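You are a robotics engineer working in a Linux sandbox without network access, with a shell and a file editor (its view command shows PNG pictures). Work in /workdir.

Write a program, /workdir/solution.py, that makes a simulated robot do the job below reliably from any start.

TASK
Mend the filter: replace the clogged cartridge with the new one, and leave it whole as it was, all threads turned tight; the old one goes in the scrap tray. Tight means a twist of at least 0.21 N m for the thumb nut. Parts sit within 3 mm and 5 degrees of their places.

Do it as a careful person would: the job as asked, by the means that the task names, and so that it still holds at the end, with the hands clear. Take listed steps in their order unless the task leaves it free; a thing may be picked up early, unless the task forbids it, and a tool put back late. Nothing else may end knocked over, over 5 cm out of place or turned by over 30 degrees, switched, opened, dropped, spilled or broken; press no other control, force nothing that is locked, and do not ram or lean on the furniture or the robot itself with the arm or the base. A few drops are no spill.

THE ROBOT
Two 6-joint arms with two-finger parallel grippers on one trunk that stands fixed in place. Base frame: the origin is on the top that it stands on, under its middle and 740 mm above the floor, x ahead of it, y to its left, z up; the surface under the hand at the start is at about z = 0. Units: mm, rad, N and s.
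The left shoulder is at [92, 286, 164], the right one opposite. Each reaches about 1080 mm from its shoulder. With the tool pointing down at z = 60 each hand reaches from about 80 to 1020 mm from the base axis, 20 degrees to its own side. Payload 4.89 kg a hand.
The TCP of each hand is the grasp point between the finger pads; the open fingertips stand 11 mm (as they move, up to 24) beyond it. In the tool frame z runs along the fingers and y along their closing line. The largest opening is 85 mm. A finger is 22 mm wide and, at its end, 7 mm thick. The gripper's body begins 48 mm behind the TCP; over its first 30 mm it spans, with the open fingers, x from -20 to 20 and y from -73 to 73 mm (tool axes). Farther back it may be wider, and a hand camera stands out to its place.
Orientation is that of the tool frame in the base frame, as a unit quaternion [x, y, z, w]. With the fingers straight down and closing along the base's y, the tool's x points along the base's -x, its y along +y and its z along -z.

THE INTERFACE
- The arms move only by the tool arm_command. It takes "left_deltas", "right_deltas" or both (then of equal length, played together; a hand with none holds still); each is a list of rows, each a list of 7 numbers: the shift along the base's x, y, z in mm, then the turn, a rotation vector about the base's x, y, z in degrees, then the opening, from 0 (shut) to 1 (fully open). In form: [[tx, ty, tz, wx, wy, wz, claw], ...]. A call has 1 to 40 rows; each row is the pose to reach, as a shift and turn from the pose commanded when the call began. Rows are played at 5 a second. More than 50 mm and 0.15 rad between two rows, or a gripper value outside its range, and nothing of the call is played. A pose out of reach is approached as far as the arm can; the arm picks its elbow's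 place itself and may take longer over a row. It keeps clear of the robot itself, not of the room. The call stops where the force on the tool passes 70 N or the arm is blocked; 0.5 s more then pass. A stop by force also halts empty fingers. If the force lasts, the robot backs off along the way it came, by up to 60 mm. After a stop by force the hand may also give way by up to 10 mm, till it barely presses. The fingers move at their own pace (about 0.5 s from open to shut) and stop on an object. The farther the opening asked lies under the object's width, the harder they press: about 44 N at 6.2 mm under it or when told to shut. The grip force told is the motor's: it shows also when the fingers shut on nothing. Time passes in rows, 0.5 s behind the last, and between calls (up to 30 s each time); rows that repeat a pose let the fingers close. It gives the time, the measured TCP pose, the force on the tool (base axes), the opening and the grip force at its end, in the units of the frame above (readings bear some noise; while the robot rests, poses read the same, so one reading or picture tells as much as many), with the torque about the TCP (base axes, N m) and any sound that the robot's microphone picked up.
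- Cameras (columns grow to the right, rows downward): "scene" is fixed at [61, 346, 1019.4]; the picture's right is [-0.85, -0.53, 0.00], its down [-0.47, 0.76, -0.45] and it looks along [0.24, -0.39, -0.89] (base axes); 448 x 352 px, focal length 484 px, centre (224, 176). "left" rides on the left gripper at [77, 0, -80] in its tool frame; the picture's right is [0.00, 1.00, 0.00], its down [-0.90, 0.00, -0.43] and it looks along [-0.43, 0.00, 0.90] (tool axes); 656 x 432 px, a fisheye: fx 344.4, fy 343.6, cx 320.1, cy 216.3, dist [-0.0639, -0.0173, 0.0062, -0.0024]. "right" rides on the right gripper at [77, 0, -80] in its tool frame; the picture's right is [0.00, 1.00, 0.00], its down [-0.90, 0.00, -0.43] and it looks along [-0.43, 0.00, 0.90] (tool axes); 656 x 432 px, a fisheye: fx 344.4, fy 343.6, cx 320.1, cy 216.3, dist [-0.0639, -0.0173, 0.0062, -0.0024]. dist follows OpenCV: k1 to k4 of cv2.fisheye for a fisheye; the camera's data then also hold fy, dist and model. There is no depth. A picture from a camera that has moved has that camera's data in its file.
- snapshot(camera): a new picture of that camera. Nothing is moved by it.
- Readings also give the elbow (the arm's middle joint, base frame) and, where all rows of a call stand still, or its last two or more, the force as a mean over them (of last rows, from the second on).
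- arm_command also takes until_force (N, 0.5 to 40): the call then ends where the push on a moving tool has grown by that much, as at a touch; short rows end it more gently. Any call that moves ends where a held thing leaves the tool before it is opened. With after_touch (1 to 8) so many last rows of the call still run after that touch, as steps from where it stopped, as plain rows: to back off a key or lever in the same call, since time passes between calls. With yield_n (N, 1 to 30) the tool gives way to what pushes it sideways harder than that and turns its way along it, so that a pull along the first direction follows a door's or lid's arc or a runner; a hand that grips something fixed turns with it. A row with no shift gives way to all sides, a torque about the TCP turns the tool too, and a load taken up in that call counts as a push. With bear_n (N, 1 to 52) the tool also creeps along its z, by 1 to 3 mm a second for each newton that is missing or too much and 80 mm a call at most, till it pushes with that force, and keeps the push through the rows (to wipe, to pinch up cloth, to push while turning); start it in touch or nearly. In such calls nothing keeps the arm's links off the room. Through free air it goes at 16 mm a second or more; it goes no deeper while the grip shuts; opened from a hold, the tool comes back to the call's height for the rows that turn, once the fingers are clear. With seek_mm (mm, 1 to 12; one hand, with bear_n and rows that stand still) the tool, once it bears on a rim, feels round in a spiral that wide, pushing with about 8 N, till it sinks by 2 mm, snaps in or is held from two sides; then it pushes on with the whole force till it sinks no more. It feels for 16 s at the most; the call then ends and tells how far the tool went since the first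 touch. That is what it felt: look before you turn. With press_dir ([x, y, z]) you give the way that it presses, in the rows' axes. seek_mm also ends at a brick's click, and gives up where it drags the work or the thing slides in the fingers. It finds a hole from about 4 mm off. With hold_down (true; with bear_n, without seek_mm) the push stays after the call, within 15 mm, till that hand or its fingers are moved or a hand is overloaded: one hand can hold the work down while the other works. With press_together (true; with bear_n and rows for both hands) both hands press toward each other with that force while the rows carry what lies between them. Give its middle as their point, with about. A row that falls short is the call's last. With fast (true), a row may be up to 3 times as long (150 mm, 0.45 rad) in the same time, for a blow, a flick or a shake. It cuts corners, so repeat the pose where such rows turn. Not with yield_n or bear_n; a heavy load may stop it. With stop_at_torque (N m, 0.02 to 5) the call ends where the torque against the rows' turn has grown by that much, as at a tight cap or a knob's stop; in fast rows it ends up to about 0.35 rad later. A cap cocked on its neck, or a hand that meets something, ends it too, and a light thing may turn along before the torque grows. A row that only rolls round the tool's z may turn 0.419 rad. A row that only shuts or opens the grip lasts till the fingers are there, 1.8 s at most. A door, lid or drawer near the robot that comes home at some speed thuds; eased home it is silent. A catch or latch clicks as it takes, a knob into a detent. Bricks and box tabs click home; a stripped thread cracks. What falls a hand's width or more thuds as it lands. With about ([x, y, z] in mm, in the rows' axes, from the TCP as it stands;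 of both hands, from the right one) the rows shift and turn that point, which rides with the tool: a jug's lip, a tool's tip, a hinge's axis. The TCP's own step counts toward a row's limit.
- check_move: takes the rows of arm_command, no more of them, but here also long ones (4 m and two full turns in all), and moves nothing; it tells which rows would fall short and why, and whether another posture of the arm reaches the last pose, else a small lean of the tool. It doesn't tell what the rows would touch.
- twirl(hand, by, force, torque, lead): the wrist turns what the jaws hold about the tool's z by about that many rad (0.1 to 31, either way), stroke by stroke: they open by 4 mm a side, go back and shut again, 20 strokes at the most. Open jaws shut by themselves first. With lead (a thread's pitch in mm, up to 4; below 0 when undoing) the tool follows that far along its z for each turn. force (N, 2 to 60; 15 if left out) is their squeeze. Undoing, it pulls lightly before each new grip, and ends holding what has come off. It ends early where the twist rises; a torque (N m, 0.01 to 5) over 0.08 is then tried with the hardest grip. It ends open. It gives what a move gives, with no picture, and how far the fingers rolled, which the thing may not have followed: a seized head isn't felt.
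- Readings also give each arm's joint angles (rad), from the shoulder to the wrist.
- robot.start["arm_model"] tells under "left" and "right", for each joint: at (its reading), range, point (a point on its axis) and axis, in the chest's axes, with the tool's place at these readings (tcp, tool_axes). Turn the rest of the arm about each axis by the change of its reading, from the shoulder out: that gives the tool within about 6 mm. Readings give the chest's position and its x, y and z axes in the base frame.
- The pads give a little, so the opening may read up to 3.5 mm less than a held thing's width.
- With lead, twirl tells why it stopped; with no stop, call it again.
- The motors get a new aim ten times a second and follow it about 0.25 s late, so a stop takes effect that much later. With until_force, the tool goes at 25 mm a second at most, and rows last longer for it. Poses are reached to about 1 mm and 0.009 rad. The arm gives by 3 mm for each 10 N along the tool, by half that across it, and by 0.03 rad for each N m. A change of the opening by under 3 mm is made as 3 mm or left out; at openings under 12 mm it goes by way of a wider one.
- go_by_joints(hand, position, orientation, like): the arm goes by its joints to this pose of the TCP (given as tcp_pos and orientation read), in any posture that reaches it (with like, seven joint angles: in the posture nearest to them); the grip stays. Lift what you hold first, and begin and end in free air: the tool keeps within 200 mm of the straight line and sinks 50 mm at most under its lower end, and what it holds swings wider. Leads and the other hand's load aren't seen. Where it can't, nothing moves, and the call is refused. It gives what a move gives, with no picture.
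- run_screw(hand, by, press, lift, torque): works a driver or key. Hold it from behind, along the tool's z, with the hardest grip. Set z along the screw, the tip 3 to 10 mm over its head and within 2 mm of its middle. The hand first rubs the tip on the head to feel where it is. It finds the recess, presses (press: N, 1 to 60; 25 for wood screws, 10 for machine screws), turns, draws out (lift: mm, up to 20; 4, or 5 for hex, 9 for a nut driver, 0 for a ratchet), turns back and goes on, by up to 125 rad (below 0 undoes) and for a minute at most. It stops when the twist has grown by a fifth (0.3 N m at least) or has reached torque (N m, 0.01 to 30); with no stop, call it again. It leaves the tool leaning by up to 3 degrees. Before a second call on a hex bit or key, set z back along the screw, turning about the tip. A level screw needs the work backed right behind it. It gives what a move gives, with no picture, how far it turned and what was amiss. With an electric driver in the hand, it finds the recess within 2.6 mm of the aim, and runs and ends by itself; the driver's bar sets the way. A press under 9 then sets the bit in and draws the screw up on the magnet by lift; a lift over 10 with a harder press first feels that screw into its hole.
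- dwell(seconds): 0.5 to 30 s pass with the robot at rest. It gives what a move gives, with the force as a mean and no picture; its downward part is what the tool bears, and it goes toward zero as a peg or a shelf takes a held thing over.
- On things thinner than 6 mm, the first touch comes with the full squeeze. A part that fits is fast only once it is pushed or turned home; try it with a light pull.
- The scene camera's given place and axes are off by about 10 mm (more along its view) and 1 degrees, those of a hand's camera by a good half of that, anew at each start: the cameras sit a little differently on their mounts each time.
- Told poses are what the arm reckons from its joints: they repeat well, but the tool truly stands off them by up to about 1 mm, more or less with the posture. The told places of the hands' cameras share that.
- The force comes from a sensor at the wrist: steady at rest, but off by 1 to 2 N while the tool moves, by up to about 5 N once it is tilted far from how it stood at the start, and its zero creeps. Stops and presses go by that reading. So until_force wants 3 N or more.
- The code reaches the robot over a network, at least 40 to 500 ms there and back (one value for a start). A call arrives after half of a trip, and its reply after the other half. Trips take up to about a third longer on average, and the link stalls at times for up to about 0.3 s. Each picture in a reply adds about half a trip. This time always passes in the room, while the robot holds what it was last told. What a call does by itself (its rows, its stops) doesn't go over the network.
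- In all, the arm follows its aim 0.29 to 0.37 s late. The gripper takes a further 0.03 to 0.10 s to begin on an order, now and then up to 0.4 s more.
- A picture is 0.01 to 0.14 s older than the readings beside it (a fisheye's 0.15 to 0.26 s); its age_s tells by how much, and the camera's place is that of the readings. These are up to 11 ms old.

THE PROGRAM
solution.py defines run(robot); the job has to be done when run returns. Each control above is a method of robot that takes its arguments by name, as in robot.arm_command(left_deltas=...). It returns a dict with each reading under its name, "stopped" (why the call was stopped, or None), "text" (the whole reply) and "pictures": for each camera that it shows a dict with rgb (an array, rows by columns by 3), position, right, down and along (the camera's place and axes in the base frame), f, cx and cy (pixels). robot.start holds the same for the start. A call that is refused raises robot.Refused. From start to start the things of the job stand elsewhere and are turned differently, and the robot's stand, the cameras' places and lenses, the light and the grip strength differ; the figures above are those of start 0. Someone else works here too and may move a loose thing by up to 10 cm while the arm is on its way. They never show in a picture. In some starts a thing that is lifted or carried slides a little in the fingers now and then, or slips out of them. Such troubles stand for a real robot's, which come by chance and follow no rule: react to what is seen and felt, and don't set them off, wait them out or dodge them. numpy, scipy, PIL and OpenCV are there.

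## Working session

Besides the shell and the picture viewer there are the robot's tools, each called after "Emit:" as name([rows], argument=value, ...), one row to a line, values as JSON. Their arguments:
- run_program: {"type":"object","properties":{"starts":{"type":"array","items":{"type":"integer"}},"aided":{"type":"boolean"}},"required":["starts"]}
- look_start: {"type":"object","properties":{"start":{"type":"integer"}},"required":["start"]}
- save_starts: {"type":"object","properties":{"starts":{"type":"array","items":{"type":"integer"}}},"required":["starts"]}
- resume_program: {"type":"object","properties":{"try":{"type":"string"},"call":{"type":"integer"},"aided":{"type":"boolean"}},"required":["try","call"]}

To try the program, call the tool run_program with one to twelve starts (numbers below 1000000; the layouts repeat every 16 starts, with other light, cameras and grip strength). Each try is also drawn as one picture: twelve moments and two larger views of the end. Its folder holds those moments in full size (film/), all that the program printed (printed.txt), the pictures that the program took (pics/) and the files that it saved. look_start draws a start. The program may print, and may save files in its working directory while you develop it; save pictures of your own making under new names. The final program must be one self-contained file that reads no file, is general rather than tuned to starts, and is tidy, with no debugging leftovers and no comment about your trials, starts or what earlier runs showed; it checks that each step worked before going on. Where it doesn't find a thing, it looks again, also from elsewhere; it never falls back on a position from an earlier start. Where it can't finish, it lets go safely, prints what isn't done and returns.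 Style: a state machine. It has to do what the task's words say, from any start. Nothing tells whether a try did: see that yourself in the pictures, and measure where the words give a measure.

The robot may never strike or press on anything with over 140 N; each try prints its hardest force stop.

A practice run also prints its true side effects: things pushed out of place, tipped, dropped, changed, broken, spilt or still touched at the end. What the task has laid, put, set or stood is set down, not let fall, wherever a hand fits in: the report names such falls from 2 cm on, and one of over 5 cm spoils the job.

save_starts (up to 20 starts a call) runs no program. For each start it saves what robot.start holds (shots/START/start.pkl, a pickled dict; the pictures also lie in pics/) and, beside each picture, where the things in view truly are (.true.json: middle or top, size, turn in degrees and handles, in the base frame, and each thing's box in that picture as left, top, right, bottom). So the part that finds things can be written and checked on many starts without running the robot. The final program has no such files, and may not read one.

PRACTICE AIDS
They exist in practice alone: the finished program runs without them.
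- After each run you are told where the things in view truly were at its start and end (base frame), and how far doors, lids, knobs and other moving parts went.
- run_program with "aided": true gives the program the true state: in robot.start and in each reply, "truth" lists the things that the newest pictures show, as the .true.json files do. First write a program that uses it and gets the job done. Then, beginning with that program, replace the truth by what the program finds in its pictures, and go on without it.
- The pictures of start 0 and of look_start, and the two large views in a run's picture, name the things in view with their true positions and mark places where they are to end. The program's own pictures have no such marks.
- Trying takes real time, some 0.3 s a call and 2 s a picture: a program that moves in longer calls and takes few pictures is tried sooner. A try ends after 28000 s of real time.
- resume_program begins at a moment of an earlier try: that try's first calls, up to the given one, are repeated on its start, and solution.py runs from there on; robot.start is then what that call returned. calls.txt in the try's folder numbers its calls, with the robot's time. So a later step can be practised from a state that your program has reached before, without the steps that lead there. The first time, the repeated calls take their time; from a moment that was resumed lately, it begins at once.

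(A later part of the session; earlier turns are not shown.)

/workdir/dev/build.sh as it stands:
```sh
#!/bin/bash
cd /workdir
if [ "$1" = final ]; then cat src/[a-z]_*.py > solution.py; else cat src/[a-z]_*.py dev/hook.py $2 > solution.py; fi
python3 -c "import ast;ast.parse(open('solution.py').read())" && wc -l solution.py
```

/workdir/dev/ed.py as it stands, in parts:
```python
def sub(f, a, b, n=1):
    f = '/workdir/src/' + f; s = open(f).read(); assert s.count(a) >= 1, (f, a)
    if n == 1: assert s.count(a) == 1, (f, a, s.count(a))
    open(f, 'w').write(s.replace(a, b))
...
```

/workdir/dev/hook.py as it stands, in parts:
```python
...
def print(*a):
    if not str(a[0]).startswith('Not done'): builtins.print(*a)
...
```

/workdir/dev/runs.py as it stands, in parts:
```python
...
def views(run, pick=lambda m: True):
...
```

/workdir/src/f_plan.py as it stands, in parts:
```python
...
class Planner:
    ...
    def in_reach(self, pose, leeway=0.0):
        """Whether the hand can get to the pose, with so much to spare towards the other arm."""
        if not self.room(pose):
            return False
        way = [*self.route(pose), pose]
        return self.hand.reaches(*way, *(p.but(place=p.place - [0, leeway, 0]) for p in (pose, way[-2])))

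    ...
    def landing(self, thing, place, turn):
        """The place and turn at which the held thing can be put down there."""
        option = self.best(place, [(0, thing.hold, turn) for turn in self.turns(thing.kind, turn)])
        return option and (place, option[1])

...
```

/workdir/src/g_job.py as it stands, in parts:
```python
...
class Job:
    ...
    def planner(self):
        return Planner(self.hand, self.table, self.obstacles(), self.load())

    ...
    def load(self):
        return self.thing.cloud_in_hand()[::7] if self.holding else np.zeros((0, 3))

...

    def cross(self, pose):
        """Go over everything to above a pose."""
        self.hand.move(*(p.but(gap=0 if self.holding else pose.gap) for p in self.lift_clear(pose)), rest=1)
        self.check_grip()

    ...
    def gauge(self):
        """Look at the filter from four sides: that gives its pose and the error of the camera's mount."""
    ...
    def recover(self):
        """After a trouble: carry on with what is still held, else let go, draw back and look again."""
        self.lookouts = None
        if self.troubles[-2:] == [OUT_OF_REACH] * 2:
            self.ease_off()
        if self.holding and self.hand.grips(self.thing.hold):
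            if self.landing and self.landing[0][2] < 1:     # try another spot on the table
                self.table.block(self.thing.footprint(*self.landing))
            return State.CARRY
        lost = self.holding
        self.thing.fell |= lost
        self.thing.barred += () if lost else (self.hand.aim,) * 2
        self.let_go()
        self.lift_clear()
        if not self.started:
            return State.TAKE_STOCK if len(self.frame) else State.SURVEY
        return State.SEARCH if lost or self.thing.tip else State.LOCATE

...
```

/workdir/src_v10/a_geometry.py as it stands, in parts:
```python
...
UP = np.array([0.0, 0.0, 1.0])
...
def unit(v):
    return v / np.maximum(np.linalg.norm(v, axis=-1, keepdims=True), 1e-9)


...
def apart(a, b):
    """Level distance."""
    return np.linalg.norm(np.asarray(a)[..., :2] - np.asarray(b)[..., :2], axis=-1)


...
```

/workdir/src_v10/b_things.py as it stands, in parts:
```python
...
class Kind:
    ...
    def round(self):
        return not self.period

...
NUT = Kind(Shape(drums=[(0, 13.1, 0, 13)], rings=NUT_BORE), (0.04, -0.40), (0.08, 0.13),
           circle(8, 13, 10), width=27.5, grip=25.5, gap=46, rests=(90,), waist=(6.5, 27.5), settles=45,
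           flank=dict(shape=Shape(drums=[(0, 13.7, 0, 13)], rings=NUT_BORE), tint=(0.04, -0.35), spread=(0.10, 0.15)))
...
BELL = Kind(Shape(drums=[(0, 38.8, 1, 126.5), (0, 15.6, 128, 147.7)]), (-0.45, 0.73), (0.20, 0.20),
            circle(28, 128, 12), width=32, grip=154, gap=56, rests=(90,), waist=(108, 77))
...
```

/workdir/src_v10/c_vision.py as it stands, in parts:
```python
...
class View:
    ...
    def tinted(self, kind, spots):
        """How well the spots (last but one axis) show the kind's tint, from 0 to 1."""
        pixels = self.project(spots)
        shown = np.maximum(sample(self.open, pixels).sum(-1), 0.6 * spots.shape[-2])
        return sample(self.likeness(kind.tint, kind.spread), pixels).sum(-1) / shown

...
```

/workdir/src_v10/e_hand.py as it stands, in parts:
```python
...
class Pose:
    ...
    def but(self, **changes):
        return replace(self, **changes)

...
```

```bash
cd /workdir; grep -n "INJECT bell" runs/046_start118/log.txt; n=$(grep -n "INJECT bell" runs/046_start118/log.txt | tail -1 | cut -d: -f1); tail -n +$n runs/046_start118/log.txt | cut -c1-200 | uniq -c | head -70
```

```text
344:   INJECT bell Pose(place=array([ 493.7, -120.9,  367. ]), yaw=np.float64(-53.150223514118935), pitch=9.526725577046662, gap=85.0)
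      1    INJECT bell Pose(place=array([ 493.7, -120.9,  367. ]), yaw=np.float64(-53.150223514118935), pitch=9.526725577046662, gap=85.0)
      1    call 428 t 883.1 tcp [494.0, -122.1, 366.9] open 85.2 F [0.7, -0.4, 0.6] Mz 0.02 heard: thud TRUE [579.0, -245.0] z-16.0 tilt 90 yaw -146.0
      1 RECOVER bell/SEAT t=884.6 call=429 aim=[ 493.7 -120.9  367. ] yaw=-53 pitch=10 place=[ 516.5 -147.7    0. ] tip=0.0 turn=-30
      1 SEARCH bell/SEAT t=886.1 call=430 aim=[ 493.7 -120.9  367. ] yaw=-53 pitch=10 place=[ 516.5 -147.7    0. ] tip=0.0 turn=-30
      1    spot#433 bell True [ 598.2 -273.2    0. ] tip 90 turn -56 TRUE [579.0, -245.0] z-16.0 tilt 90 yaw -146.0
      1    check: left hand would fall short: row 4, 5, 6, 7, 8 (row 4: joint 3 at its end (1 is at the shoulder); short by 45.0 mm and 0.0 rad; no clear posture reaches the last
      1 LOCATE bell/SEAT t=888.1 call=434 aim=[ 493.7 -120.9  320. ] yaw=-40 pitch=0 place=[ 598.2 -273.2    0. ] tip=90 turn=-56
      1    check: left hand would fall short: row 5, 6, 7, 8, 9, 10, 11, 12 (row 5: joint 3 at its end (1 is at the shoulder); short by 1.0 mm and 0.419 rad; no clear posture rea
      1    check: left hand would fall short: row 5, 6, 7, 8, 9, 10, 11, 12, 13 (row 5: joint 3 at its end (1 is at the shoulder); short by 1.0 mm and 0.105 rad; no clear posture
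      1    check: left hand would fall short: row 5, 6, 7, 8, 9, 10, 11, 12 (row 5: joint 3 at its end (1 is at the shoulder); short by 2.0 mm and 0.332 rad; no clear posture rea
      1    check: left hand would fall short: row 5, 6, 7, 8, 9, 10, 11, 12 (row 5: joint 3 at its end (1 is at the shoulder); short by 1.0 mm and 0.244 rad; no clear posture rea
      1    check: left hand would fall short: row 5, 6, 7, 11, 12 (row 5: joint 3 at its end (1 is at the shoulder); short by 2.0 mm and 0.175 rad; no clear posture reaches the l
      1    check: left hand would fall short: row 5, 6, 11 (row 5: joint 3 at its end (1 is at the shoulder); short by 18.0 mm and 0.017 rad; no clear posture reaches the last po
      1    fit#444 90 [ 597.5 -272.4    0. ] h -55 d=[-0.7  0.7  0. ] lean 0.0 q 0.69 tint 0.88 TRUE [579.0, -245.0] z-16.0 tilt 90 yaw -146.0
      1    fit#444 90 [ 597.8 -272.9    1.4] h -56 d=[ 0.3 -0.5  1.4] lean 0.4 q 0.84 tint 0.88 TRUE [579.0, -245.0] z-16.0 tilt 90 yaw -146.0
      1 GRIP bell/SEAT t=898.8 call=444 aim=[ 585.8 -255.   110.9] yaw=-56 pitch=0 place=[ 597.5 -272.4    0. ] tip=90 turn=-55
      1    fit#447 90 [ 597.2 -272.7    0. ] h -55 d=[-0.3 -0.3  0. ] lean 0.0 q 0.36 tint 0.57 TRUE [579.0, -245.0] z-16.0 tilt 90 yaw -146.0
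      1 CARRY bell/SEAT t=905.5 call=448 aim=[ 585.  -254.3   40.9] yaw=-55 pitch=0 place=[ 597.5 -272.4    0. ] tip=90 turn=-55
      1    check: left hand would fall short: row 1, 2 (row 1: joint 3 at its end (1 is at the shoulder); short by 60.0 mm and 0.0 rad; another posture of the arm reaches the las
      2    check: left hand would fall short: row 1, 2, 3 (row 1: joint 3 at its end (1 is at the shoulder); short by 60.0 mm and 0.0 rad; another posture of the arm reaches the 
      1    check: left hand would fall short: row 1, 2 (row 1: joint 3 at its end (1 is at the shoulder); short by 60.0 mm and 0.0 rad; another posture of the arm reaches the las
      1    check: left hand would fall short: row 1, 2 (row 1: joint 3 at its end (1 is at the shoulder); short by 52.0 mm and 0.0 rad; another posture of the arm reaches the las
      1    check: left hand would fall short: row 1, 2, 3 (row 1: joint 3 at its end (1 is at the shoulder); short by 60.0 mm and 0.0 rad; another posture of the arm reaches the 
      1    check: left hand would fall short: row 1, 2 (row 1: joint 3 at its end (1 is at the shoulder); short by 60.0 mm and 0.0 rad; another posture of the arm reaches the las
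      1    check: left hand would fall short: row 1, 2 (row 1: joint 3 at its end (1 is at the shoulder); short by 10.0 mm and 0.0 rad; another posture of the arm reaches the las
      1    check: left hand would fall short: row 8, 9, 10, 11, 12, 13, 14 (row 8: the arm would meet the other arm; short by 37.0 mm and 0.0 rad; another posture of the arm reac
      1    check: left hand would fall short: row 1, 2 (row 1: joint 3 at its end (1 is at the shoulder); short by 13.0 mm and 0.0 rad; another posture of the arm reaches the las
      1    check: left hand would fall short: row 1, 2 (row 1: joint 3 at its end (1 is at the shoulder); short by 60.0 mm and 0.0 rad; another posture of the arm reaches the las
      1    check: left hand would fall short: row 8, 9, 10, 11, 12, 13 (row 8: the arm would meet the other arm; short by 9.0 mm and 0.0 rad; another posture of the arm reaches t
      2    check: left hand would fall short: row 1, 2 (row 1: joint 3 at its end (1 is at the shoulder); short by 60.0 mm and 0.0 rad; another posture of the arm reaches the las
      1    check: left hand would fall short: row 1, 2 (row 1: joint 3 at its end (1 is at the shoulder); short by 52.0 mm and 0.0 rad; another posture of the arm reaches the las
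      1    TROUBLE there is no room to put the bell
      1 RECOVER bell/SEAT t=908.6 call=466 aim=[ 585.  -254.3  254.9] yaw=-55 pitch=0 place=[ 597.5 -272.4    0. ] tip=90 turn=-55
      1 CARRY bell/SEAT t=908.6 call=466 aim=[ 585.  -254.3  254.9] yaw=-55 pitch=0 place=[ 597.5 -272.4    0. ] tip=90 turn=-55
      1    check: left hand would fall short: row 1, 2 (row 1: joint 3 at its end (1 is at the shoulder); short by 60.0 mm and 0.0 rad; another posture of the arm reaches the las
      2    check: left hand would fall short: row 1, 2, 3 (row 1: joint 3 at its end (1 is at the shoulder); short by 60.0 mm and 0.0 rad; another posture of the arm reaches the 
      1    check: left hand would fall short: row 1, 2 (row 1: joint 3 at its end (1 is at the shoulder); short by 60.0 mm and 0.0 rad; another posture of the arm reaches the las
      1    check: left hand would fall short: row 1, 2 (row 1: joint 3 at its end (1 is at the shoulder); short by 52.0 mm and 0.0 rad; another posture of the arm reaches the las
      1    check: left hand would fall short: row 1, 2, 3 (row 1: joint 3 at its end (1 is at the shoulder); short by 60.0 mm and 0.0 rad; another posture of the arm reaches the 
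      1    check: left hand would fall short: row 1, 2 (row 1: joint 3 at its end (1 is at the shoulder); short by 60.0 mm and 0.0 rad; another posture of the arm reaches the las
      1    check: left hand would fall short: row 1, 2 (row 1: joint 3 at its end (1 is at the shoulder); short by 10.0 mm and 0.0 rad; another posture of the arm reaches the las
      1    check: left hand would fall short: row 8, 9, 10, 11, 12, 13, 14 (row 8: the arm would meet the other arm; short by 37.0 mm and 0.0 rad; another posture of the arm reac
      1    check: left hand would fall short: row 1, 2 (row 1: joint 3 at its end (1 is at the shoulder); short by 13.0 mm and 0.0 rad; another posture of the arm reaches the las
      1    check: left hand would fall short: row 1, 2 (row 1: joint 3 at its end (1 is at the shoulder); short by 60.0 mm and 0.0 rad; another posture of the arm reaches the las
      1    check: left hand would fall short: row 8, 9, 10, 11, 12, 13 (row 8: the arm would meet the other arm; short by 9.0 mm and 0.0 rad; another posture of the arm reaches t
      2    check: left hand would fall short: row 1, 2 (row 1: joint 3 at its end (1 is at the shoulder); short by 60.0 mm and 0.0 rad; another posture of the arm reaches the las
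      1    check: left hand would fall short: row 1, 2 (row 1: joint 3 at its end (1 is at the shoulder); short by 52.0 mm and 0.0 rad; another posture of the arm reaches the las
      1    TROUBLE there is no room to put the bell
      1 RECOVER bell/SEAT t=908.6 call=483 aim=[ 585.  -254.3  254.9] yaw=-55 pitch=0 place=[ 597.5 -272.4    0. ] tip=90 turn=-55
      1 CARRY bell/SEAT t=908.6 call=483 aim=[ 585.  -254.3  254.9] yaw=-55 pitch=0 place=[ 597.5 -272.4    0. ] tip=90 turn=-55
      1    check: left hand would fall short: row 1, 2 (row 1: joint 3 at its end (1 is at the shoulder); short by 60.0 mm and 0.0 rad; another posture of the arm reaches the las
      2    check: left hand would fall short: row 1, 2, 3 (row 1: joint 3 at its end (1 is at the shoulder); short by 60.0 mm and 0.0 rad; another posture of the arm reaches the 
      1    check: left hand would fall short: row 1, 2 (row 1: joint 3 at its end (1 is at the shoulder); short by 60.0 mm and 0.0 rad; another posture of the arm reaches the las
      1    check: left hand would fall short: row 1, 2 (row 1: joint 3 at its end (1 is at the shoulder); short by 52.0 mm and 0.0 rad; another posture of the arm reaches the las
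      1    check: left hand would fall short: row 1, 2, 3 (row 1: joint 3 at its end (1 is at the shoulder); short by 60.0 mm and 0.0 rad; another posture of the arm reaches the 
      1    check: left hand would fall short: row 1, 2 (row 1: joint 3 at its end (1 is at the shoulder); short by 60.0 mm and 0.0 rad; another posture of the arm reaches the las
      1    check: left hand would fall short: row 1, 2 (row 1: joint 3 at its end (1 is at the shoulder); short by 10.0 mm and 0.0 rad; another posture of the arm reaches the las
      1    check: left hand would fall short: row 8, 9, 10, 11, 12, 13, 14 (row 8: the arm would meet the other arm; short by 37.0 mm and 0.0 rad; another posture of the arm reac
      1    check: left hand would fall short: row 1, 2 (row 1: joint 3 at its end (1 is at the shoulder); short by 13.0 mm and 0.0 rad; another posture of the arm reaches the las
      1    check: left hand would fall short: row 1, 2 (row 1: joint 3 at its end (1 is at the shoulder); short by 60.0 mm and 0.0 rad; another posture of the arm reaches the las
      1    check: left hand would fall short: row 8, 9, 10, 11, 12, 13 (row 8: the arm would meet the other arm; short by 9.0 mm and 0.0 rad; another posture of the arm reaches t
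      2    check: left hand would fall short: row 1, 2 (row 1: joint 3 at its end (1 is at the shoulder); short by 60.0 mm and 0.0 rad; another posture of the arm reaches the las
      1    check: left hand would fall short: row 1, 2 (row 1: joint 3 at its end (1 is at the shoulder); short by 52.0 mm and 0.0 rad; another posture of the arm reaches the las
      1    TROUBLE there is no room to put the bell
      1 RECOVER bell/SEAT t=908.6 call=500 aim=[ 585.  -254.3  254.9] yaw=-55 pitch=0 place=[ 597.5 -272.4    0. ] tip=90 turn=-55
      1 CARRY bell/SEAT t=908.6 call=500 aim=[ 585.  -254.3  254.9] yaw=-55 pitch=0 place=[ 597.5 -272.4    0. ] tip=90 turn=-55
      1    check: left hand would fall short: row 1, 2 (row 1: joint 3 at its end (1 is at the shoulder); short by 60.0 mm and 0.0 rad; another posture of the arm reaches the las
      2    check: left hand would fall short: row 1, 2, 3 (row 1: joint 3 at its end (1 is at the shoulder); short by 60.0 mm and 0.0 rad; another posture of the arm reaches the 
      1    check: left hand would fall short: row 1, 2 (row 1: joint 3 at its end (1 is at the shoulder); short by 60.0 mm and 0.0 rad; another posture of the arm reaches the las
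      1    check: left hand would fall short: row 1, 2 (row 1: joint 3 at its end (1 is at the shoulder); short by 52.0 mm and 0.0 rad; another posture of the arm reaches the las
```

```bash
cd /workdir/dev; cat > /tmp/e.py <<'EOF'
from ed import *
sub('g_job.py', '''    def cross(self, pose):
''', '''    def draw_in(self):
        """Far out, the arm can't rise over what is in its way: bring the hand nearer to the middle of its reach."""
        aim, base = self.hand.aim, self.hand.base
        shift = np.clip(500 - apart(aim.place, base), -60, 60) * unit((aim.place - base) * [1, 1, 0])
        nearer = aim.but(place=aim.place + shift)
        if self.planner().in_reach(nearer):
            self.cross(nearer)

    def cross(self, pose):
''')
sub('g_job.py', '''            if self.landing and self.landing[0][2] < 1:     # try another spot on the table
''', '''            if not self.landing:
                self.draw_in()
            elif self.landing[0][2] < 1:        # try another spot on the table
''')
EOF
PYTHONPATH=. python3 /tmp/e.py; cat runs.py; cat > t36.py <<'EOF'
from runs import *
import os
for d in sorted(glob.glob('/workdir/runs/04[3-6]_*'))[::2]:
    name=os.path.basename(d)
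    try: V = views(name, lambda m: m['state']=='inspect')
    except Exception as e: print(name, 'x', e); continue
    mount,place,axes=pickle.load(open(d+'/gauge.pkl','rb'))
    for v in V:
        print(name, [round(float(v.tinted(NUT, place+axes@[0,s*62,185]+NUT.spots)),2) for s in (-1,1)], round(float(v.tinted(BELL, place+24*UP+BELL.spots)),2))
EOF
python3 t36.py
```

```text
from core import *
def views(run, pick=lambda m: True):
    d = f'/workdir/runs/{run}/'
    M = pickle.load(open(d + 'meta.pkl', 'rb')); files = sorted(glob.glob(d + 'pics/*_left.png'))[-len(M):]
    assert len(files) == len(M), (len(files), len(M))
    import json
    def pic(m, f): return dict(m['lens'], rgb=cv2.imread(f)[:, :, ::-1].copy())
    cam = Camera(pic(M[0], files[0]), M[0]['pos'], Rotation.from_quat(M[0]['quat']).as_matrix())
    cam.mount = pickle.load(open(d + 'gauge.pkl', 'rb'))[0]
    for m, f in list(zip(M, files))[:4]: View(cam, pic(m, f), m['pos'], m['opening'])
    out = []
    for m, f in zip(M, files):
        if pick(m):
            v = View(cam, pic(m, f), m['pos'], m['opening']); v.m = m; v.truth = m['truth']; v.file = f; out.append(v)
    return out
def crop(v, p, half=40, scale=4):
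    u = v.project(np.array(p, float)[None])[0]; im = cv2.getRectSubPix(np.ascontiguousarray(v.picture['rgb'][:, :, ::-1]), (2 * half, 2 * half), tuple(map(float, u)))
    return np.ascontiguousarray(cv2.resize(im, None, fx=scale, fy=scale, interpolation=cv2.INTER_CUBIC)[::-1, ::-1])
043_start152 [0.96, 0.98] 0.41
045_start148 [0.44, 0.09] 0.4
045_start155 [0.46, 0.27] 0.4
046_start121 [0.99, 0.98] 0.34
046_start136 [0.94, 0.97] 0.31
046_start157 [0.98, 0.98] 0.35
```

```bash
cd /workdir; awk 'length > 120 {print FILENAME": "FNR": "length}' src/*.py; python3 -m pyflakes --version 2>/dev/null; cp -r src src_v11; dev/build.sh final; cp solution.py final_v2.py; python3 -c "import solution"
```

```text
1581 solution.py
```

Emit:
run_program(starts=[212,213,214,215,216,217,218,219,220,221,222,223])

```text
start 212: the program ran to its end; ended at 1020 s after 454 calls; force stops 0; side effects: none; picture: runs/047_start212/film.png
truly, at the start (base frame, mm): new cartridge middle [240.0, -146.0, 40.0], turned 129.0 degrees; blue filter bell middle [310.0, 95.0, 98.0], turned -90.0 degrees; yellow yoke middle [310.0, 95.0, 179.0], turned -90.0 degrees; thumb nut middle [310.0, 157.0, 191.0], turned -90.0 degrees; thumb nut middle [310.0, 33.0, 191.0], turned -90.0 degrees; scrap tray top [418.0, -125.0, 4.0], turned -100.0 degrees; filter leaflet middle [594.0, 199.0, 133.0], turned -100.0 degrees; scrap tray middle [418.0, -125.0, 15.0], turned -100.0 degrees; green bottle middle [335.0, -370.0, 64.0], turned -87.0 degrees
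truly, at the end (base frame, mm): blue filter bell middle [310.0, 95.0, 98.0], turned 91.0 degrees; yellow yoke middle [311.0, 95.0, 179.0], turned -90.0 degrees; thumb nut middle [310.0, 157.0, 191.0], turned -126.0 degrees; thumb nut middle [310.0, 33.0, 191.0], turned -135.0 degrees; clogged cartridge middle [417.0, -124.0, 44.0], turned -90.0 degrees; scrap tray top [418.0, -125.0, 4.0], turned -100.0 degrees; red bottle middle [330.0, -460.0, 64.0], turned -84.0 degrees; green bottle middle [335.0, -370.0, 64.0], turned -87.0 degrees; blue bottle middle [235.0, -460.0, 64.0], turned -94.0 degrees; yellow bottle middle [240.0, -370.0, 64.0], turned -99.0 degrees; bottle leaflet middle [579.0, -705.0, 133.0], turned -90.0 degrees; filter leaflet middle [594.0, 199.0, 133.0], turned -100.0 degrees
The filter is mended.

start 213: the program ran to its end; ended at 999 s after 456 calls; force stops 0; side effects: none; picture: runs/047_start213/film.png
truly, at the start (base frame, mm): new cartridge middle [187.0, 52.0, 40.0], turned -84.0 degrees; blue filter bell middle [310.0, 95.0, 98.0], turned -90.0 degrees; yellow yoke middle [310.0, 95.0, 179.0], turned -90.0 degrees; thumb nut middle [310.0, 157.0, 191.0], turned -90.0 degrees; thumb nut middle [310.0, 33.0, 191.0], turned -90.0 degrees; scrap tray top [286.0, -71.0, 4.0], turned -95.0 degrees; filter leaflet middle [538.0, 201.0, 133.0], turned -104.0 degrees; scrap tray middle [286.0, -71.0, 15.0], turned -95.0 degrees
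truly, at the end (base frame, mm): blue filter bell middle [310.0, 95.0, 98.0], turned 151.0 degrees; yellow yoke middle [310.0, 94.0, 178.0], turned -90.0 degrees; thumb nut middle [310.0, 157.0, 191.0], turned -124.0 degrees; thumb nut middle [310.0, 33.0, 191.0], turned -157.0 degrees; clogged cartridge middle [285.0, -70.0, 44.0], turned -90.0 degrees; scrap tray top [286.0, -71.0, 4.0], turned -95.0 degrees; red bottle middle [330.0, -460.0, 64.0], turned -84.0 degrees; green bottle middle [335.0, -370.0, 64.0], turned -87.0 degrees; filter leaflet middle [538.0, 201.0, 133.0], turned -104.0 degrees; blue bottle middle [235.0, -460.0, 64.0], turned -94.0 degrees; yellow bottle middle [240.0, -370.0, 64.0], turned -99.0 degrees; scrap tray middle [286.0, -71.0, 15.0], turned -95.0 degrees; bottle leaflet middle [579.0, -705.0, 133.0], turned -90.0 degrees
The filter is mended.

start 214: the program ran to its end; ended at 930 s after 448 calls; force stops 0; side effects: none; picture: runs/047_start214/film.png
truly, at the start (base frame, mm): new cartridge middle [426.0, -29.0, 40.0], turned -171.0 degrees; blue filter bell middle [310.0, 95.0, 98.0], turned -90.0 degrees; yellow yoke middle [310.0, 95.0, 179.0], turned -90.0 degrees; thumb nut middle [310.0, 157.0, 191.0], turned -90.0 degrees; thumb nut middle [310.0, 33.0, 191.0], turned -90.0 degrees; scrap tray top [343.0, -162.0, 4.0], turned -54.0 degrees; filter leaflet middle [606.0, 172.0, 133.0], turned -93.0 degrees; green bottle middle [335.0, -370.0, 64.0], turned -87.0 degrees; scrap tray middle [343.0, -162.0, 15.0], turned -54.0 degrees
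truly, at the end (base frame, mm): blue filter bell middle [311.0, 95.0, 98.0], turned 150.0 degrees; yellow yoke middle [310.0, 95.0, 178.0], turned -90.0 degrees; thumb nut middle [310.0, 157.0, 191.0], turned -127.0 degrees; thumb nut middle [310.0, 33.0, 191.0], turned -137.0 degrees; clogged cartridge middle [342.0, -162.0, 44.0], turned -90.0 degrees; scrap tray top [343.0, -162.0, 4.0], turned -54.0 degrees; red bottle middle [330.0, -460.0, 64.0], turned -84.0 degrees; green bottle middle [335.0, -370.0, 64.0], turned -87.0 degrees; blue bottle middle [235.0, -460.0, 64.0], turned -94.0 degrees; yellow bottle middle [240.0, -370.0, 64.0], turned -99.0 degrees; bottle leaflet middle [579.0, -705.0, 133.0], turned -90.0 degrees; filter leaflet middle [606.0, 172.0, 133.0], turned -93.0 degrees
The filter is mended.

start 215: the program ran to its end; ended at 1087 s after 456 calls; force stops 0; side effects: none; picture: runs/047_start215/film.png
truly, at the start (base frame, mm): new cartridge middle [202.0, -41.0, 40.0], turned 13.0 degrees; blue filter bell middle [310.0, 95.0, 98.0], turned -90.0 degrees; yellow yoke middle [310.0, 95.0, 179.0], turned -90.0 degrees; thumb nut middle [310.0, 157.0, 191.0], turned -90.0 degrees; thumb nut middle [310.0, 33.0, 191.0], turned -90.0 degrees; scrap tray top [347.0, -148.0, 4.0], turned -94.0 degrees; filter leaflet middle [549.0, -70.0, 133.0], turned -89.0 degrees; scrap tray middle [347.0, -148.0, 15.0], turned -94.0 degrees
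truly, at the end (base frame, mm): blue filter bell middle [309.0, 94.0, 98.0], turned -90.0 degrees; yellow yoke middle [311.0, 96.0, 179.0], turned -90.0 degrees; thumb nut middle [310.0, 157.0, 191.0], turned -127.0 degrees; thumb nut middle [310.0, 33.0, 191.0], turned -168.0 degrees; clogged cartridge middle [349.0, -148.0, 44.0], turned -90.0 degrees; scrap tray top [347.0, -148.0, 4.0], turned -94.0 degrees; red bottle middle [330.0, -460.0, 64.0], turned -84.0 degrees; green bottle middle [335.0, -370.0, 64.0], turned -87.0 degrees; blue bottle middle [235.0, -460.0, 64.0], turned -94.0 degrees; yellow bottle middle [240.0, -370.0, 64.0], turned -99.0 degrees; filter leaflet middle [549.0, -70.0, 133.0], turned -89.0 degrees; bottle leaflet middle [579.0, -705.0, 133.0], turned -90.0 degrees
The filter is mended.

start 216: the program ran to its end; ended at 1007 s after 449 calls; force stops 0; side effects: none; picture: runs/047_start216/film.png
truly, at the start (base frame, mm): new cartridge middle [252.0, -48.0, 40.0], turned -117.0 degrees; blue filter bell middle [310.0, 95.0, 98.0], turned -90.0 degrees; yellow yoke middle [310.0, 95.0, 179.0], turned -90.0 degrees; thumb nut middle [310.0, 157.0, 191.0], turned -90.0 degrees; thumb nut middle [310.0, 33.0, 191.0], turned -90.0 degrees; scrap tray top [389.0, -220.0, 4.0], turned -98.0 degrees; filter leaflet middle [561.0, 119.0, 133.0], turned -100.0 degrees; scrap tray middle [389.0, -220.0, 15.0], turned -98.0 degrees; green bottle middle [335.0, -370.0, 64.0], turned -87.0 degrees
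truly, at the end (base frame, mm): blue filter bell middle [311.0, 94.0, 98.0], turned -89.0 degrees; yellow yoke middle [310.0, 94.0, 179.0], turned -91.0 degrees; thumb nut middle [310.0, 157.0, 191.0], turned -124.0 degrees; thumb nut middle [310.0, 33.0, 191.0], turned -107.0 degrees; clogged cartridge middle [388.0, -219.0, 44.0], turned -90.0 degrees; scrap tray top [389.0, -220.0, 4.0], turned -98.0 degrees; red bottle middle [330.0, -460.0, 64.0], turned -84.0 degrees; green bottle middle [335.0, -370.0, 64.0], turned -87.0 degrees; filter leaflet middle [561.0, 119.0, 133.0], turned -100.0 degrees; blue bottle middle [235.0, -460.0, 64.0], turned -94.0 degrees; yellow bottle middle [240.0, -370.0, 64.0], turned -99.0 degrees; bottle leaflet middle [579.0, -705.0, 133.0], turned -90.0 degrees
The filter is mended.

start 217: the program ran to its end; ended at 963 s after 466 calls; force stops 0; side effects: none; picture: runs/047_start217/film.png
truly, at the start (base frame, mm): new cartridge middle [296.0, -117.0, 40.0], turned -44.0 degrees; blue filter bell middle [310.0, 95.0, 98.0], turned -90.0 degrees; yellow yoke middle [310.0, 95.0, 179.0], turned -90.0 degrees; thumb nut middle [310.0, 157.0, 191.0], turned -90.0 degrees; thumb nut middle [310.0, 33.0, 191.0], turned -90.0 degrees; scrap tray top [440.0, -222.0, 4.0], turned -92.0 degrees; filter leaflet middle [548.0, 156.0, 133.0], turned -93.0 degrees; scrap tray middle [440.0, -222.0, 15.0], turned -92.0 degrees; green bottle middle [335.0, -370.0, 64.0], turned -87.0 degrees; red bottle middle [330.0, -460.0, 64.0], turned -84.0 degrees; yellow bottle middle [240.0, -370.0, 64.0], turned -99.0 degrees
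truly, at the end (base frame, mm): blue filter bell middle [310.0, 96.0, 98.0], turned 150.0 degrees; yellow yoke middle [311.0, 95.0, 178.0], turned -90.0 degrees; thumb nut middle [310.0, 157.0, 191.0], turned -129.0 degrees; thumb nut middle [310.0, 33.0, 191.0], turned -16.0 degrees; clogged cartridge middle [438.0, -221.0, 44.0], turned -90.0 degrees; scrap tray top [440.0, -222.0, 4.0], turned -92.0 degrees; red bottle middle [330.0, -460.0, 64.0], turned -84.0 degrees; green bottle middle [335.0, -370.0, 64.0], turned -87.0 degrees; filter leaflet middle [548.0, 156.0, 133.0], turned -93.0 degrees; blue bottle middle [235.0, -460.0, 64.0], turned -94.0 degrees; yellow bottle middle [240.0, -370.0, 64.0], turned -99.0 degrees; bottle leaflet middle [579.0, -705.0, 133.0], turned -90.0 degrees
The filter is mended.

start 218: the program ran to its end; ended at 981 s after 464 calls; force stops 0; side effects: none; picture: runs/047_start218/film.png
truly, at the start (base frame, mm): new cartridge middle [266.0, -73.0, 40.0], turned 44.0 degrees; blue filter bell middle [310.0, 95.0, 98.0], turned -90.0 degrees; yellow yoke middle [310.0, 95.0, 179.0], turned -90.0 degrees; thumb nut middle [310.0, 157.0, 191.0], turned -90.0 degrees; thumb nut middle [310.0, 33.0, 191.0], turned -90.0 degrees; scrap tray top [397.0, -223.0, 4.0], turned -62.0 degrees; filter leaflet middle [593.0, 0.0, 133.0], turned -89.0 degrees; scrap tray middle [397.0, -223.0, 15.0], turned -62.0 degrees; green bottle middle [335.0, -370.0, 64.0], turned -87.0 degrees
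truly, at the end (base frame, mm): blue filter bell middle [310.0, 96.0, 98.0], turned 151.0 degrees; yellow yoke middle [311.0, 96.0, 179.0], turned -90.0 degrees; thumb nut middle [310.0, 157.0, 191.0], turned -127.0 degrees; thumb nut middle [310.0, 33.0, 191.0], turned -104.0 degrees; clogged cartridge middle [397.0, -223.0, 44.0], turned -90.0 degrees; scrap tray top [397.0, -223.0, 4.0], turned -62.0 degrees; red bottle middle [330.0, -460.0, 64.0], turned -84.0 degrees; green bottle middle [335.0, -370.0, 64.0], turned -87.0 degrees; blue bottle middle [235.0, -460.0, 64.0], turned -94.0 degrees; yellow bottle middle [240.0, -370.0, 64.0], turned -99.0 degrees; filter leaflet middle [593.0, 0.0, 133.0], turned -89.0 degrees; bottle leaflet middle [579.0, -705.0, 133.0], turned -90.0 degrees
The filter is mended.

start 219: the program ran to its end; ended at 1197 s after 471 calls; force stops 0; side effects: none; picture: runs/047_start219/film.png
truly, at the start (base frame, mm): new cartridge middle [206.0, 249.0, 40.0], turned -80.0 degrees; blue filter bell middle [310.0, 95.0, 98.0], turned -90.0 degrees; yellow yoke middle [310.0, 95.0, 179.0], turned -90.0 degrees; thumb nut middle [310.0, 157.0, 191.0], turned -90.0 degrees; thumb nut middle [310.0, 33.0, 191.0], turned -90.0 degrees; scrap tray top [331.0, -115.0, 4.0], turned -77.0 degrees; scrap tray middle [331.0, -115.0, 15.0], turned -77.0 degrees; filter leaflet middle [604.0, 167.0, 133.0], turned -98.0 degrees; green bottle middle [335.0, -370.0, 64.0], turned -87.0 degrees
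truly, at the end (base frame, mm): blue filter bell middle [310.0, 94.0, 98.0], turned -87.0 degrees; yellow yoke middle [311.0, 95.0, 179.0], turned -90.0 degrees; thumb nut middle [310.0, 157.0, 191.0], turned -126.0 degrees; thumb nut middle [310.0, 33.0, 191.0], turned -135.0 degrees; clogged cartridge middle [330.0, -115.0, 44.0], turned -90.0 degrees; scrap tray top [331.0, -115.0, 4.0], turned -77.0 degrees; red bottle middle [330.0, -460.0, 64.0], turned -84.0 degrees; green bottle middle [335.0, -370.0, 64.0], turned -87.0 degrees; blue bottle middle [235.0, -460.0, 64.0], turned -94.0 degrees; yellow bottle middle [240.0, -370.0, 64.0], turned -99.0 degrees; bottle leaflet middle [579.0, -705.0, 133.0], turned -90.0 degrees; filter leaflet middle [604.0, 167.0, 133.0], turned -98.0 degrees; scrap tray middle [331.0, -115.0, 15.0], turned -77.0 degrees
The filter is mended.

start 220: the program ran to its end; ended at 1022 s after 448 calls; force stops 0; side effects: none; picture: runs/047_start220/film.png
truly, at the start (base frame, mm): new cartridge middle [122.0, 5.0, 40.0], turned -131.0 degrees; blue filter bell middle [310.0, 95.0, 98.0], turned -90.0 degrees; yellow yoke middle [310.0, 95.0, 179.0], turned -90.0 degrees; thumb nut middle [310.0, 157.0, 191.0], turned -90.0 degrees; thumb nut middle [310.0, 33.0, 191.0], turned -90.0 degrees; scrap tray top [330.0, -140.0, 4.0], turned -165.0 degrees; filter leaflet middle [548.0, -34.0, 133.0], turned -83.0 degrees; green bottle middle [335.0, -370.0, 64.0], turned -87.0 degrees; scrap tray middle [330.0, -140.0, 15.0], turned -165.0 degrees
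truly, at the end (base frame, mm): blue filter bell middle [311.0, 95.0, 98.0], turned 150.0 degrees; yellow yoke middle [311.0, 95.0, 179.0], turned -90.0 degrees; thumb nut middle [310.0, 157.0, 191.0], turned -126.0 degrees; thumb nut middle [310.0, 33.0, 191.0], turned -135.0 degrees; clogged cartridge middle [328.0, -141.0, 44.0], turned -90.0 degrees; scrap tray top [330.0, -140.0, 4.0], turned -165.0 degrees; red bottle middle [330.0, -460.0, 64.0], turned -84.0 degrees; green bottle middle [335.0, -370.0, 64.0], turned -87.0 degrees; blue bottle middle [235.0, -460.0, 64.0], turned -94.0 degrees; filter leaflet middle [548.0, -34.0, 133.0], turned -83.0 degrees; yellow bottle middle [240.0, -370.0, 64.0], turned -99.0 degrees; bottle leaflet middle [579.0, -705.0, 133.0], turned -90.0 degrees
The filter is mended.

start 221: the program ran to its end; ended at 1141 s after 458 calls; force stops 0; side effects: none; picture: runs/047_start221/film.png
truly, at the start (base frame, mm): new cartridge middle [248.0, -81.0, 40.0], turned 156.0 degrees; blue filter bell middle [310.0, 95.0, 98.0], turned -90.0 degrees; yellow yoke middle [310.0, 95.0, 179.0], turned -90.0 degrees; thumb nut middle [310.0, 157.0, 191.0], turned -90.0 degrees; thumb nut middle [310.0, 33.0, 191.0], turned -90.0 degrees; scrap tray top [372.0, -180.0, 4.0], turned -109.0 degrees; filter leaflet middle [587.0, -17.0, 133.0], turned -83.0 degrees; scrap tray middle [372.0, -180.0, 15.0], turned -109.0 degrees; green bottle middle [335.0, -370.0, 64.0], turned -87.0 degrees
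truly, at the end (base frame, mm): blue filter bell middle [311.0, 95.0, 98.0], turned 123.0 degrees; yellow yoke middle [311.0, 96.0, 179.0], turned -90.0 degrees; thumb nut middle [310.0, 157.0, 191.0], turned -127.0 degrees; thumb nut middle [310.0, 33.0, 191.0], turned -132.0 degrees; clogged cartridge middle [374.0, -179.0, 44.0], turned -90.0 degrees; scrap tray top [372.0, -180.0, 4.0], turned -109.0 degrees; red bottle middle [330.0, -460.0, 64.0], turned -84.0 degrees; green bottle middle [335.0, -370.0, 64.0], turned -87.0 degrees; blue bottle middle [235.0, -460.0, 64.0], turned -94.0 degrees; yellow bottle middle [240.0, -370.0, 64.0], turned -99.0 degrees; filter leaflet middle [587.0, -17.0, 133.0], turned -83.0 degrees; bottle leaflet middle [579.0, -705.0, 133.0], turned -90.0 degrees
The filter is mended.

start 222: the program ran to its end; ended at 1085 s after 448 calls; force stops 0; side effects: none; picture: runs/047_start222/film.png
truly, at the start (base frame, mm): new cartridge middle [177.0, 188.0, 40.0], turned 142.0 degrees; blue filter bell middle [310.0, 145.0, 98.0], turned -90.0 degrees; yellow yoke middle [310.0, 145.0, 179.0], turned -90.0 degrees; thumb nut middle [310.0, 207.0, 191.0], turned -90.0 degrees; thumb nut middle [310.0, 83.0, 191.0], turned -90.0 degrees; scrap tray top [384.0, -22.0, 4.0], turned -84.0 degrees; green bottle middle [335.0, -320.0, 64.0], turned -87.0 degrees; red bottle middle [330.0, -410.0, 64.0], turned -84.0 degrees
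truly, at the end (base frame, mm): blue filter bell middle [310.0, 145.0, 98.0], turned 150.0 degrees; yellow yoke middle [311.0, 146.0, 178.0], turned -90.0 degrees; thumb nut middle [310.0, 207.0, 191.0], turned -126.0 degrees; thumb nut middle [310.0, 83.0, 191.0], turned -128.0 degrees; clogged cartridge middle [383.0, -24.0, 44.0], turned -75.0 degrees; scrap tray top [384.0, -22.0, 4.0], turned -84.0 degrees; red bottle middle [330.0, -410.0, 64.0], turned -84.0 degrees; bottle leaflet middle [579.0, -655.0, 133.0], turned -90.0 degrees; green bottle middle [335.0, -320.0, 64.0], turned -87.0 degrees; blue bottle middle [235.0, -410.0, 64.0], turned -94.0 degrees; filter leaflet middle [595.0, 111.0, 133.0], turned -92.0 degrees; scrap tray middle [384.0, -22.0, 15.0], turned -84.0 degrees; yellow bottle middle [240.0, -320.0, 64.0], turned -99.0 degrees
The filter is mended.

start 223: the program ran to its end; ended at 945 s after 447 calls; force stops 0; side effects: none; picture: runs/047_start223/film.png
truly, at the start (base frame, mm): new cartridge middle [393.0, -16.0, 40.0], turned -45.0 degrees; blue filter bell middle [310.0, 145.0, 98.0], turned -90.0 degrees; yellow yoke middle [310.0, 145.0, 179.0], turned -90.0 degrees; thumb nut middle [310.0, 207.0, 191.0], turned -90.0 degrees; thumb nut middle [310.0, 83.0, 191.0], turned -90.0 degrees; scrap tray top [244.0, -86.0, 4.0], turned -135.0 degrees; filter leaflet middle [584.0, 240.0, 133.0], turned -80.0 degrees; green bottle middle [335.0, -320.0, 64.0], turned -87.0 degrees; red bottle middle [330.0, -410.0, 64.0], turned -84.0 degrees; yellow bottle middle [240.0, -320.0, 64.0], turned -99.0 degrees
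truly, at the end (base frame, mm): blue filter bell middle [310.0, 146.0, 98.0], turned 152.0 degrees; yellow yoke middle [311.0, 145.0, 178.0], turned -90.0 degrees; thumb nut middle [310.0, 207.0, 191.0], turned -124.0 degrees; thumb nut middle [310.0, 83.0, 191.0], turned -128.0 degrees; clogged cartridge middle [244.0, -84.0, 44.0], turned -90.0 degrees; scrap tray top [244.0, -86.0, 4.0], turned -135.0 degrees; red bottle middle [330.0, -410.0, 64.0], turned -84.0 degrees; green bottle middle [335.0, -320.0, 64.0], turned -87.0 degrees; bottle leaflet middle [579.0, -655.0, 133.0], turned -90.0 degrees; blue bottle middle [235.0, -410.0, 64.0], turned -94.0 degrees; filter leaflet middle [584.0, 240.0, 133.0], turned -80.0 degrees; yellow bottle middle [240.0, -320.0, 64.0], turned -99.0 degrees
The filter is mended.
```

View /workdir/runs/047_start219/film.png

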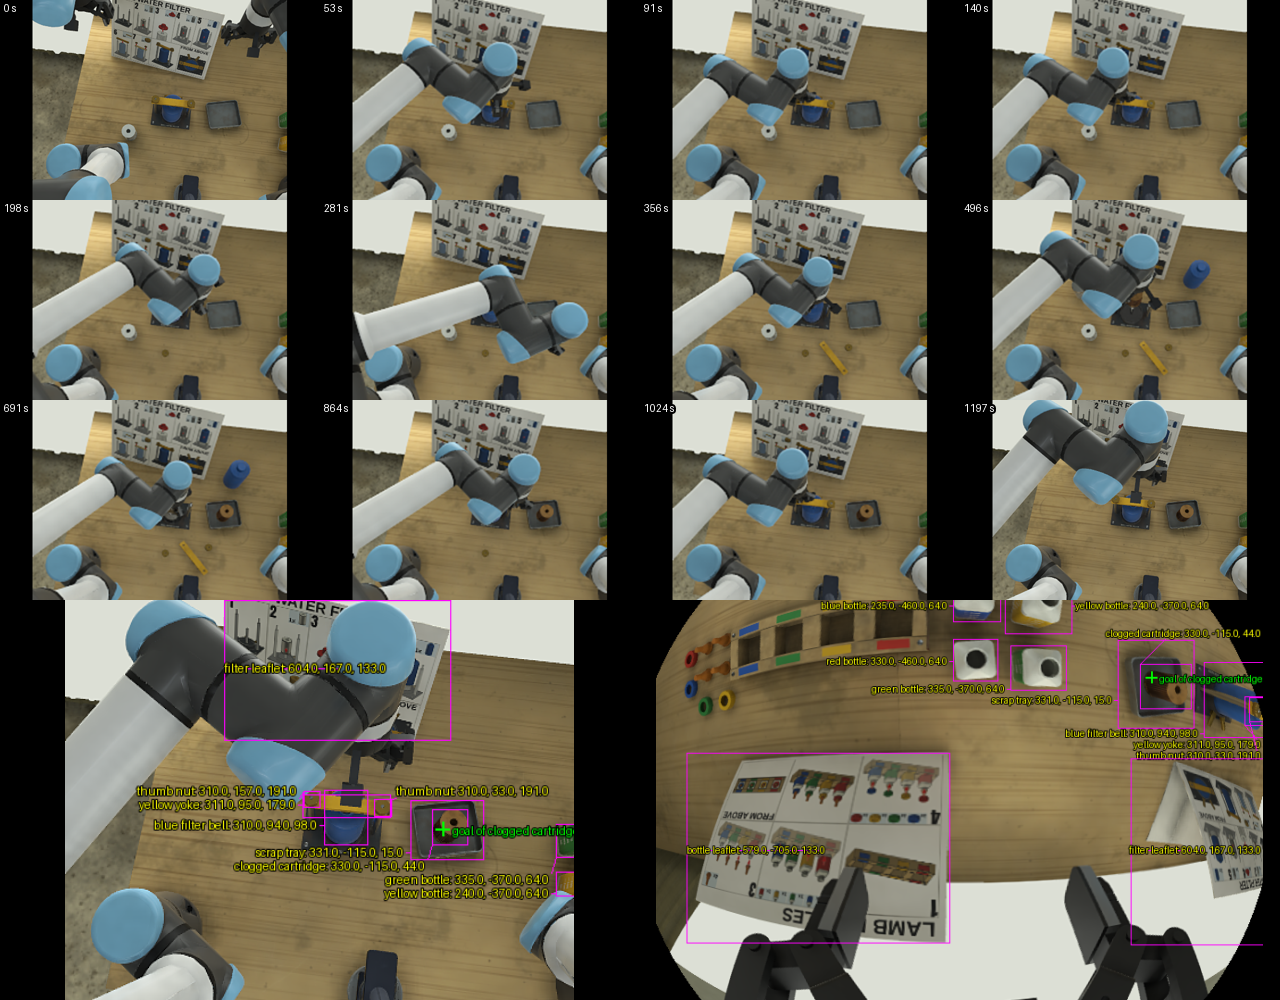

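```bash
cd /workdir; ls runs/047_start219; head -5 runs/047_start219/calls.txt | cut -c1-250; tail -12 runs/047_start219/calls.txt | cut -c1-250; for d in runs/047_*; do echo $d $(grep -ci "left the tool" $d/calls.txt) $(grep -ci "thud" $d/calls.txt) $(ls $d/pics | grep -c left.png); done; cmp solution.py final_v2.py && echo same
```

```text
calls.txt
film
film.png
pics
printed.txt
solution.py
1 2.9 s arm_command
2 5.3 s arm_command
3 5.7 s snapshot
4 8.8 s arm_command
5 9.3 s snapshot
460 1173.0 s arm_command
461 1174.3 s arm_command
462 1176.3 s arm_command
463 1178.5 s arm_command
464 1179.0 s check_move
465 1181.7 s arm_command
466 1186.5 s arm_command
467 1187.0 s snapshot
468 1189.7 s arm_command
469 1193.2 s arm_command
470 1193.6 s snapshot
471 1196.5 s arm_command
runs/047_start212 0 0 85
runs/047_start213 0 0 85
runs/047_start214 0 0 84
runs/047_start215 0 0 87
runs/047_start216 0 0 85
runs/047_start217 0 0 89
runs/047_start218 0 0 88
runs/047_start219 0 0 90
runs/047_start220 0 0 84
runs/047_start221 0 0 88
runs/047_start222 0 0 84
runs/047_start223 0 0 84
same
```

```bash
cd /workdir; ls runs/047_start219/pics | head -8; python3 - <<'EOF'
import glob, json, numpy as np
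for d in sorted(glob.glob('/workdir/runs/047_*')):
    fs = sorted(glob.glob(d+'/pics/*_left.json'))
    out=[]
    for f in fs:
        j=json.load(open(f)); p=j['position']
        if abs(p[2]-400)<3: out.append((f.split('/')[-1][:-10], [round(v) for v in p]))
    print(d[-3:], len(fs), out)
EOF
```

```text
000_left.json
000_left.png
000_right.json
000_right.png
000_scene.json
000_scene.png
004_left.json
004_left.png
212 85 [('207', [250, -1, 400])]
213 85 [('074', [279, 276, 401])]
214 84 []
215 87 [('224', [246, 138, 400])]
216 85 []
217 89 [('288', [125, 1, 400])]
218 88 [('249', [218, -11, 399])]
219 90 [('290', [298, 304, 400]), ('303', [297, 304, 400])]
220 84 []
221 88 [('349', [114, 81, 400])]
222 84 []
223 84 []
```

```bash
cd /workdir; python3 - <<'EOF'
import glob, json, numpy as np, cv2
rows=[]
for d in sorted(glob.glob('/workdir/runs/047_*')):
    fs = sorted(glob.glob(d+'/pics/*_left.json'))
    for k,f in enumerate(fs):
        if abs(json.load(open(f))['position'][2]-400)<3:
            ims=[]
            for g in fs[k-2:k+2]:
                im=cv2.resize(cv2.imread(g[:-4]+'png')[::-1,::-1],(394,260)); im=np.ascontiguousarray(im)
                cv2.putText(im,d[-3:]+' '+g.split('/')[-1][:3]+' z%d'%json.load(open(g))['position'][2],(5,20),0,0.6,(0,0,255),2); ims.append(im)
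            rows.append(np.hstack(ims))
cv2.imwrite('/tmp/m1.png',np.vstack(rows[:4])); cv2.imwrite('/tmp/m2.png',np.vstack(rows[4:]))
EOF
```

```text
(no output)
```

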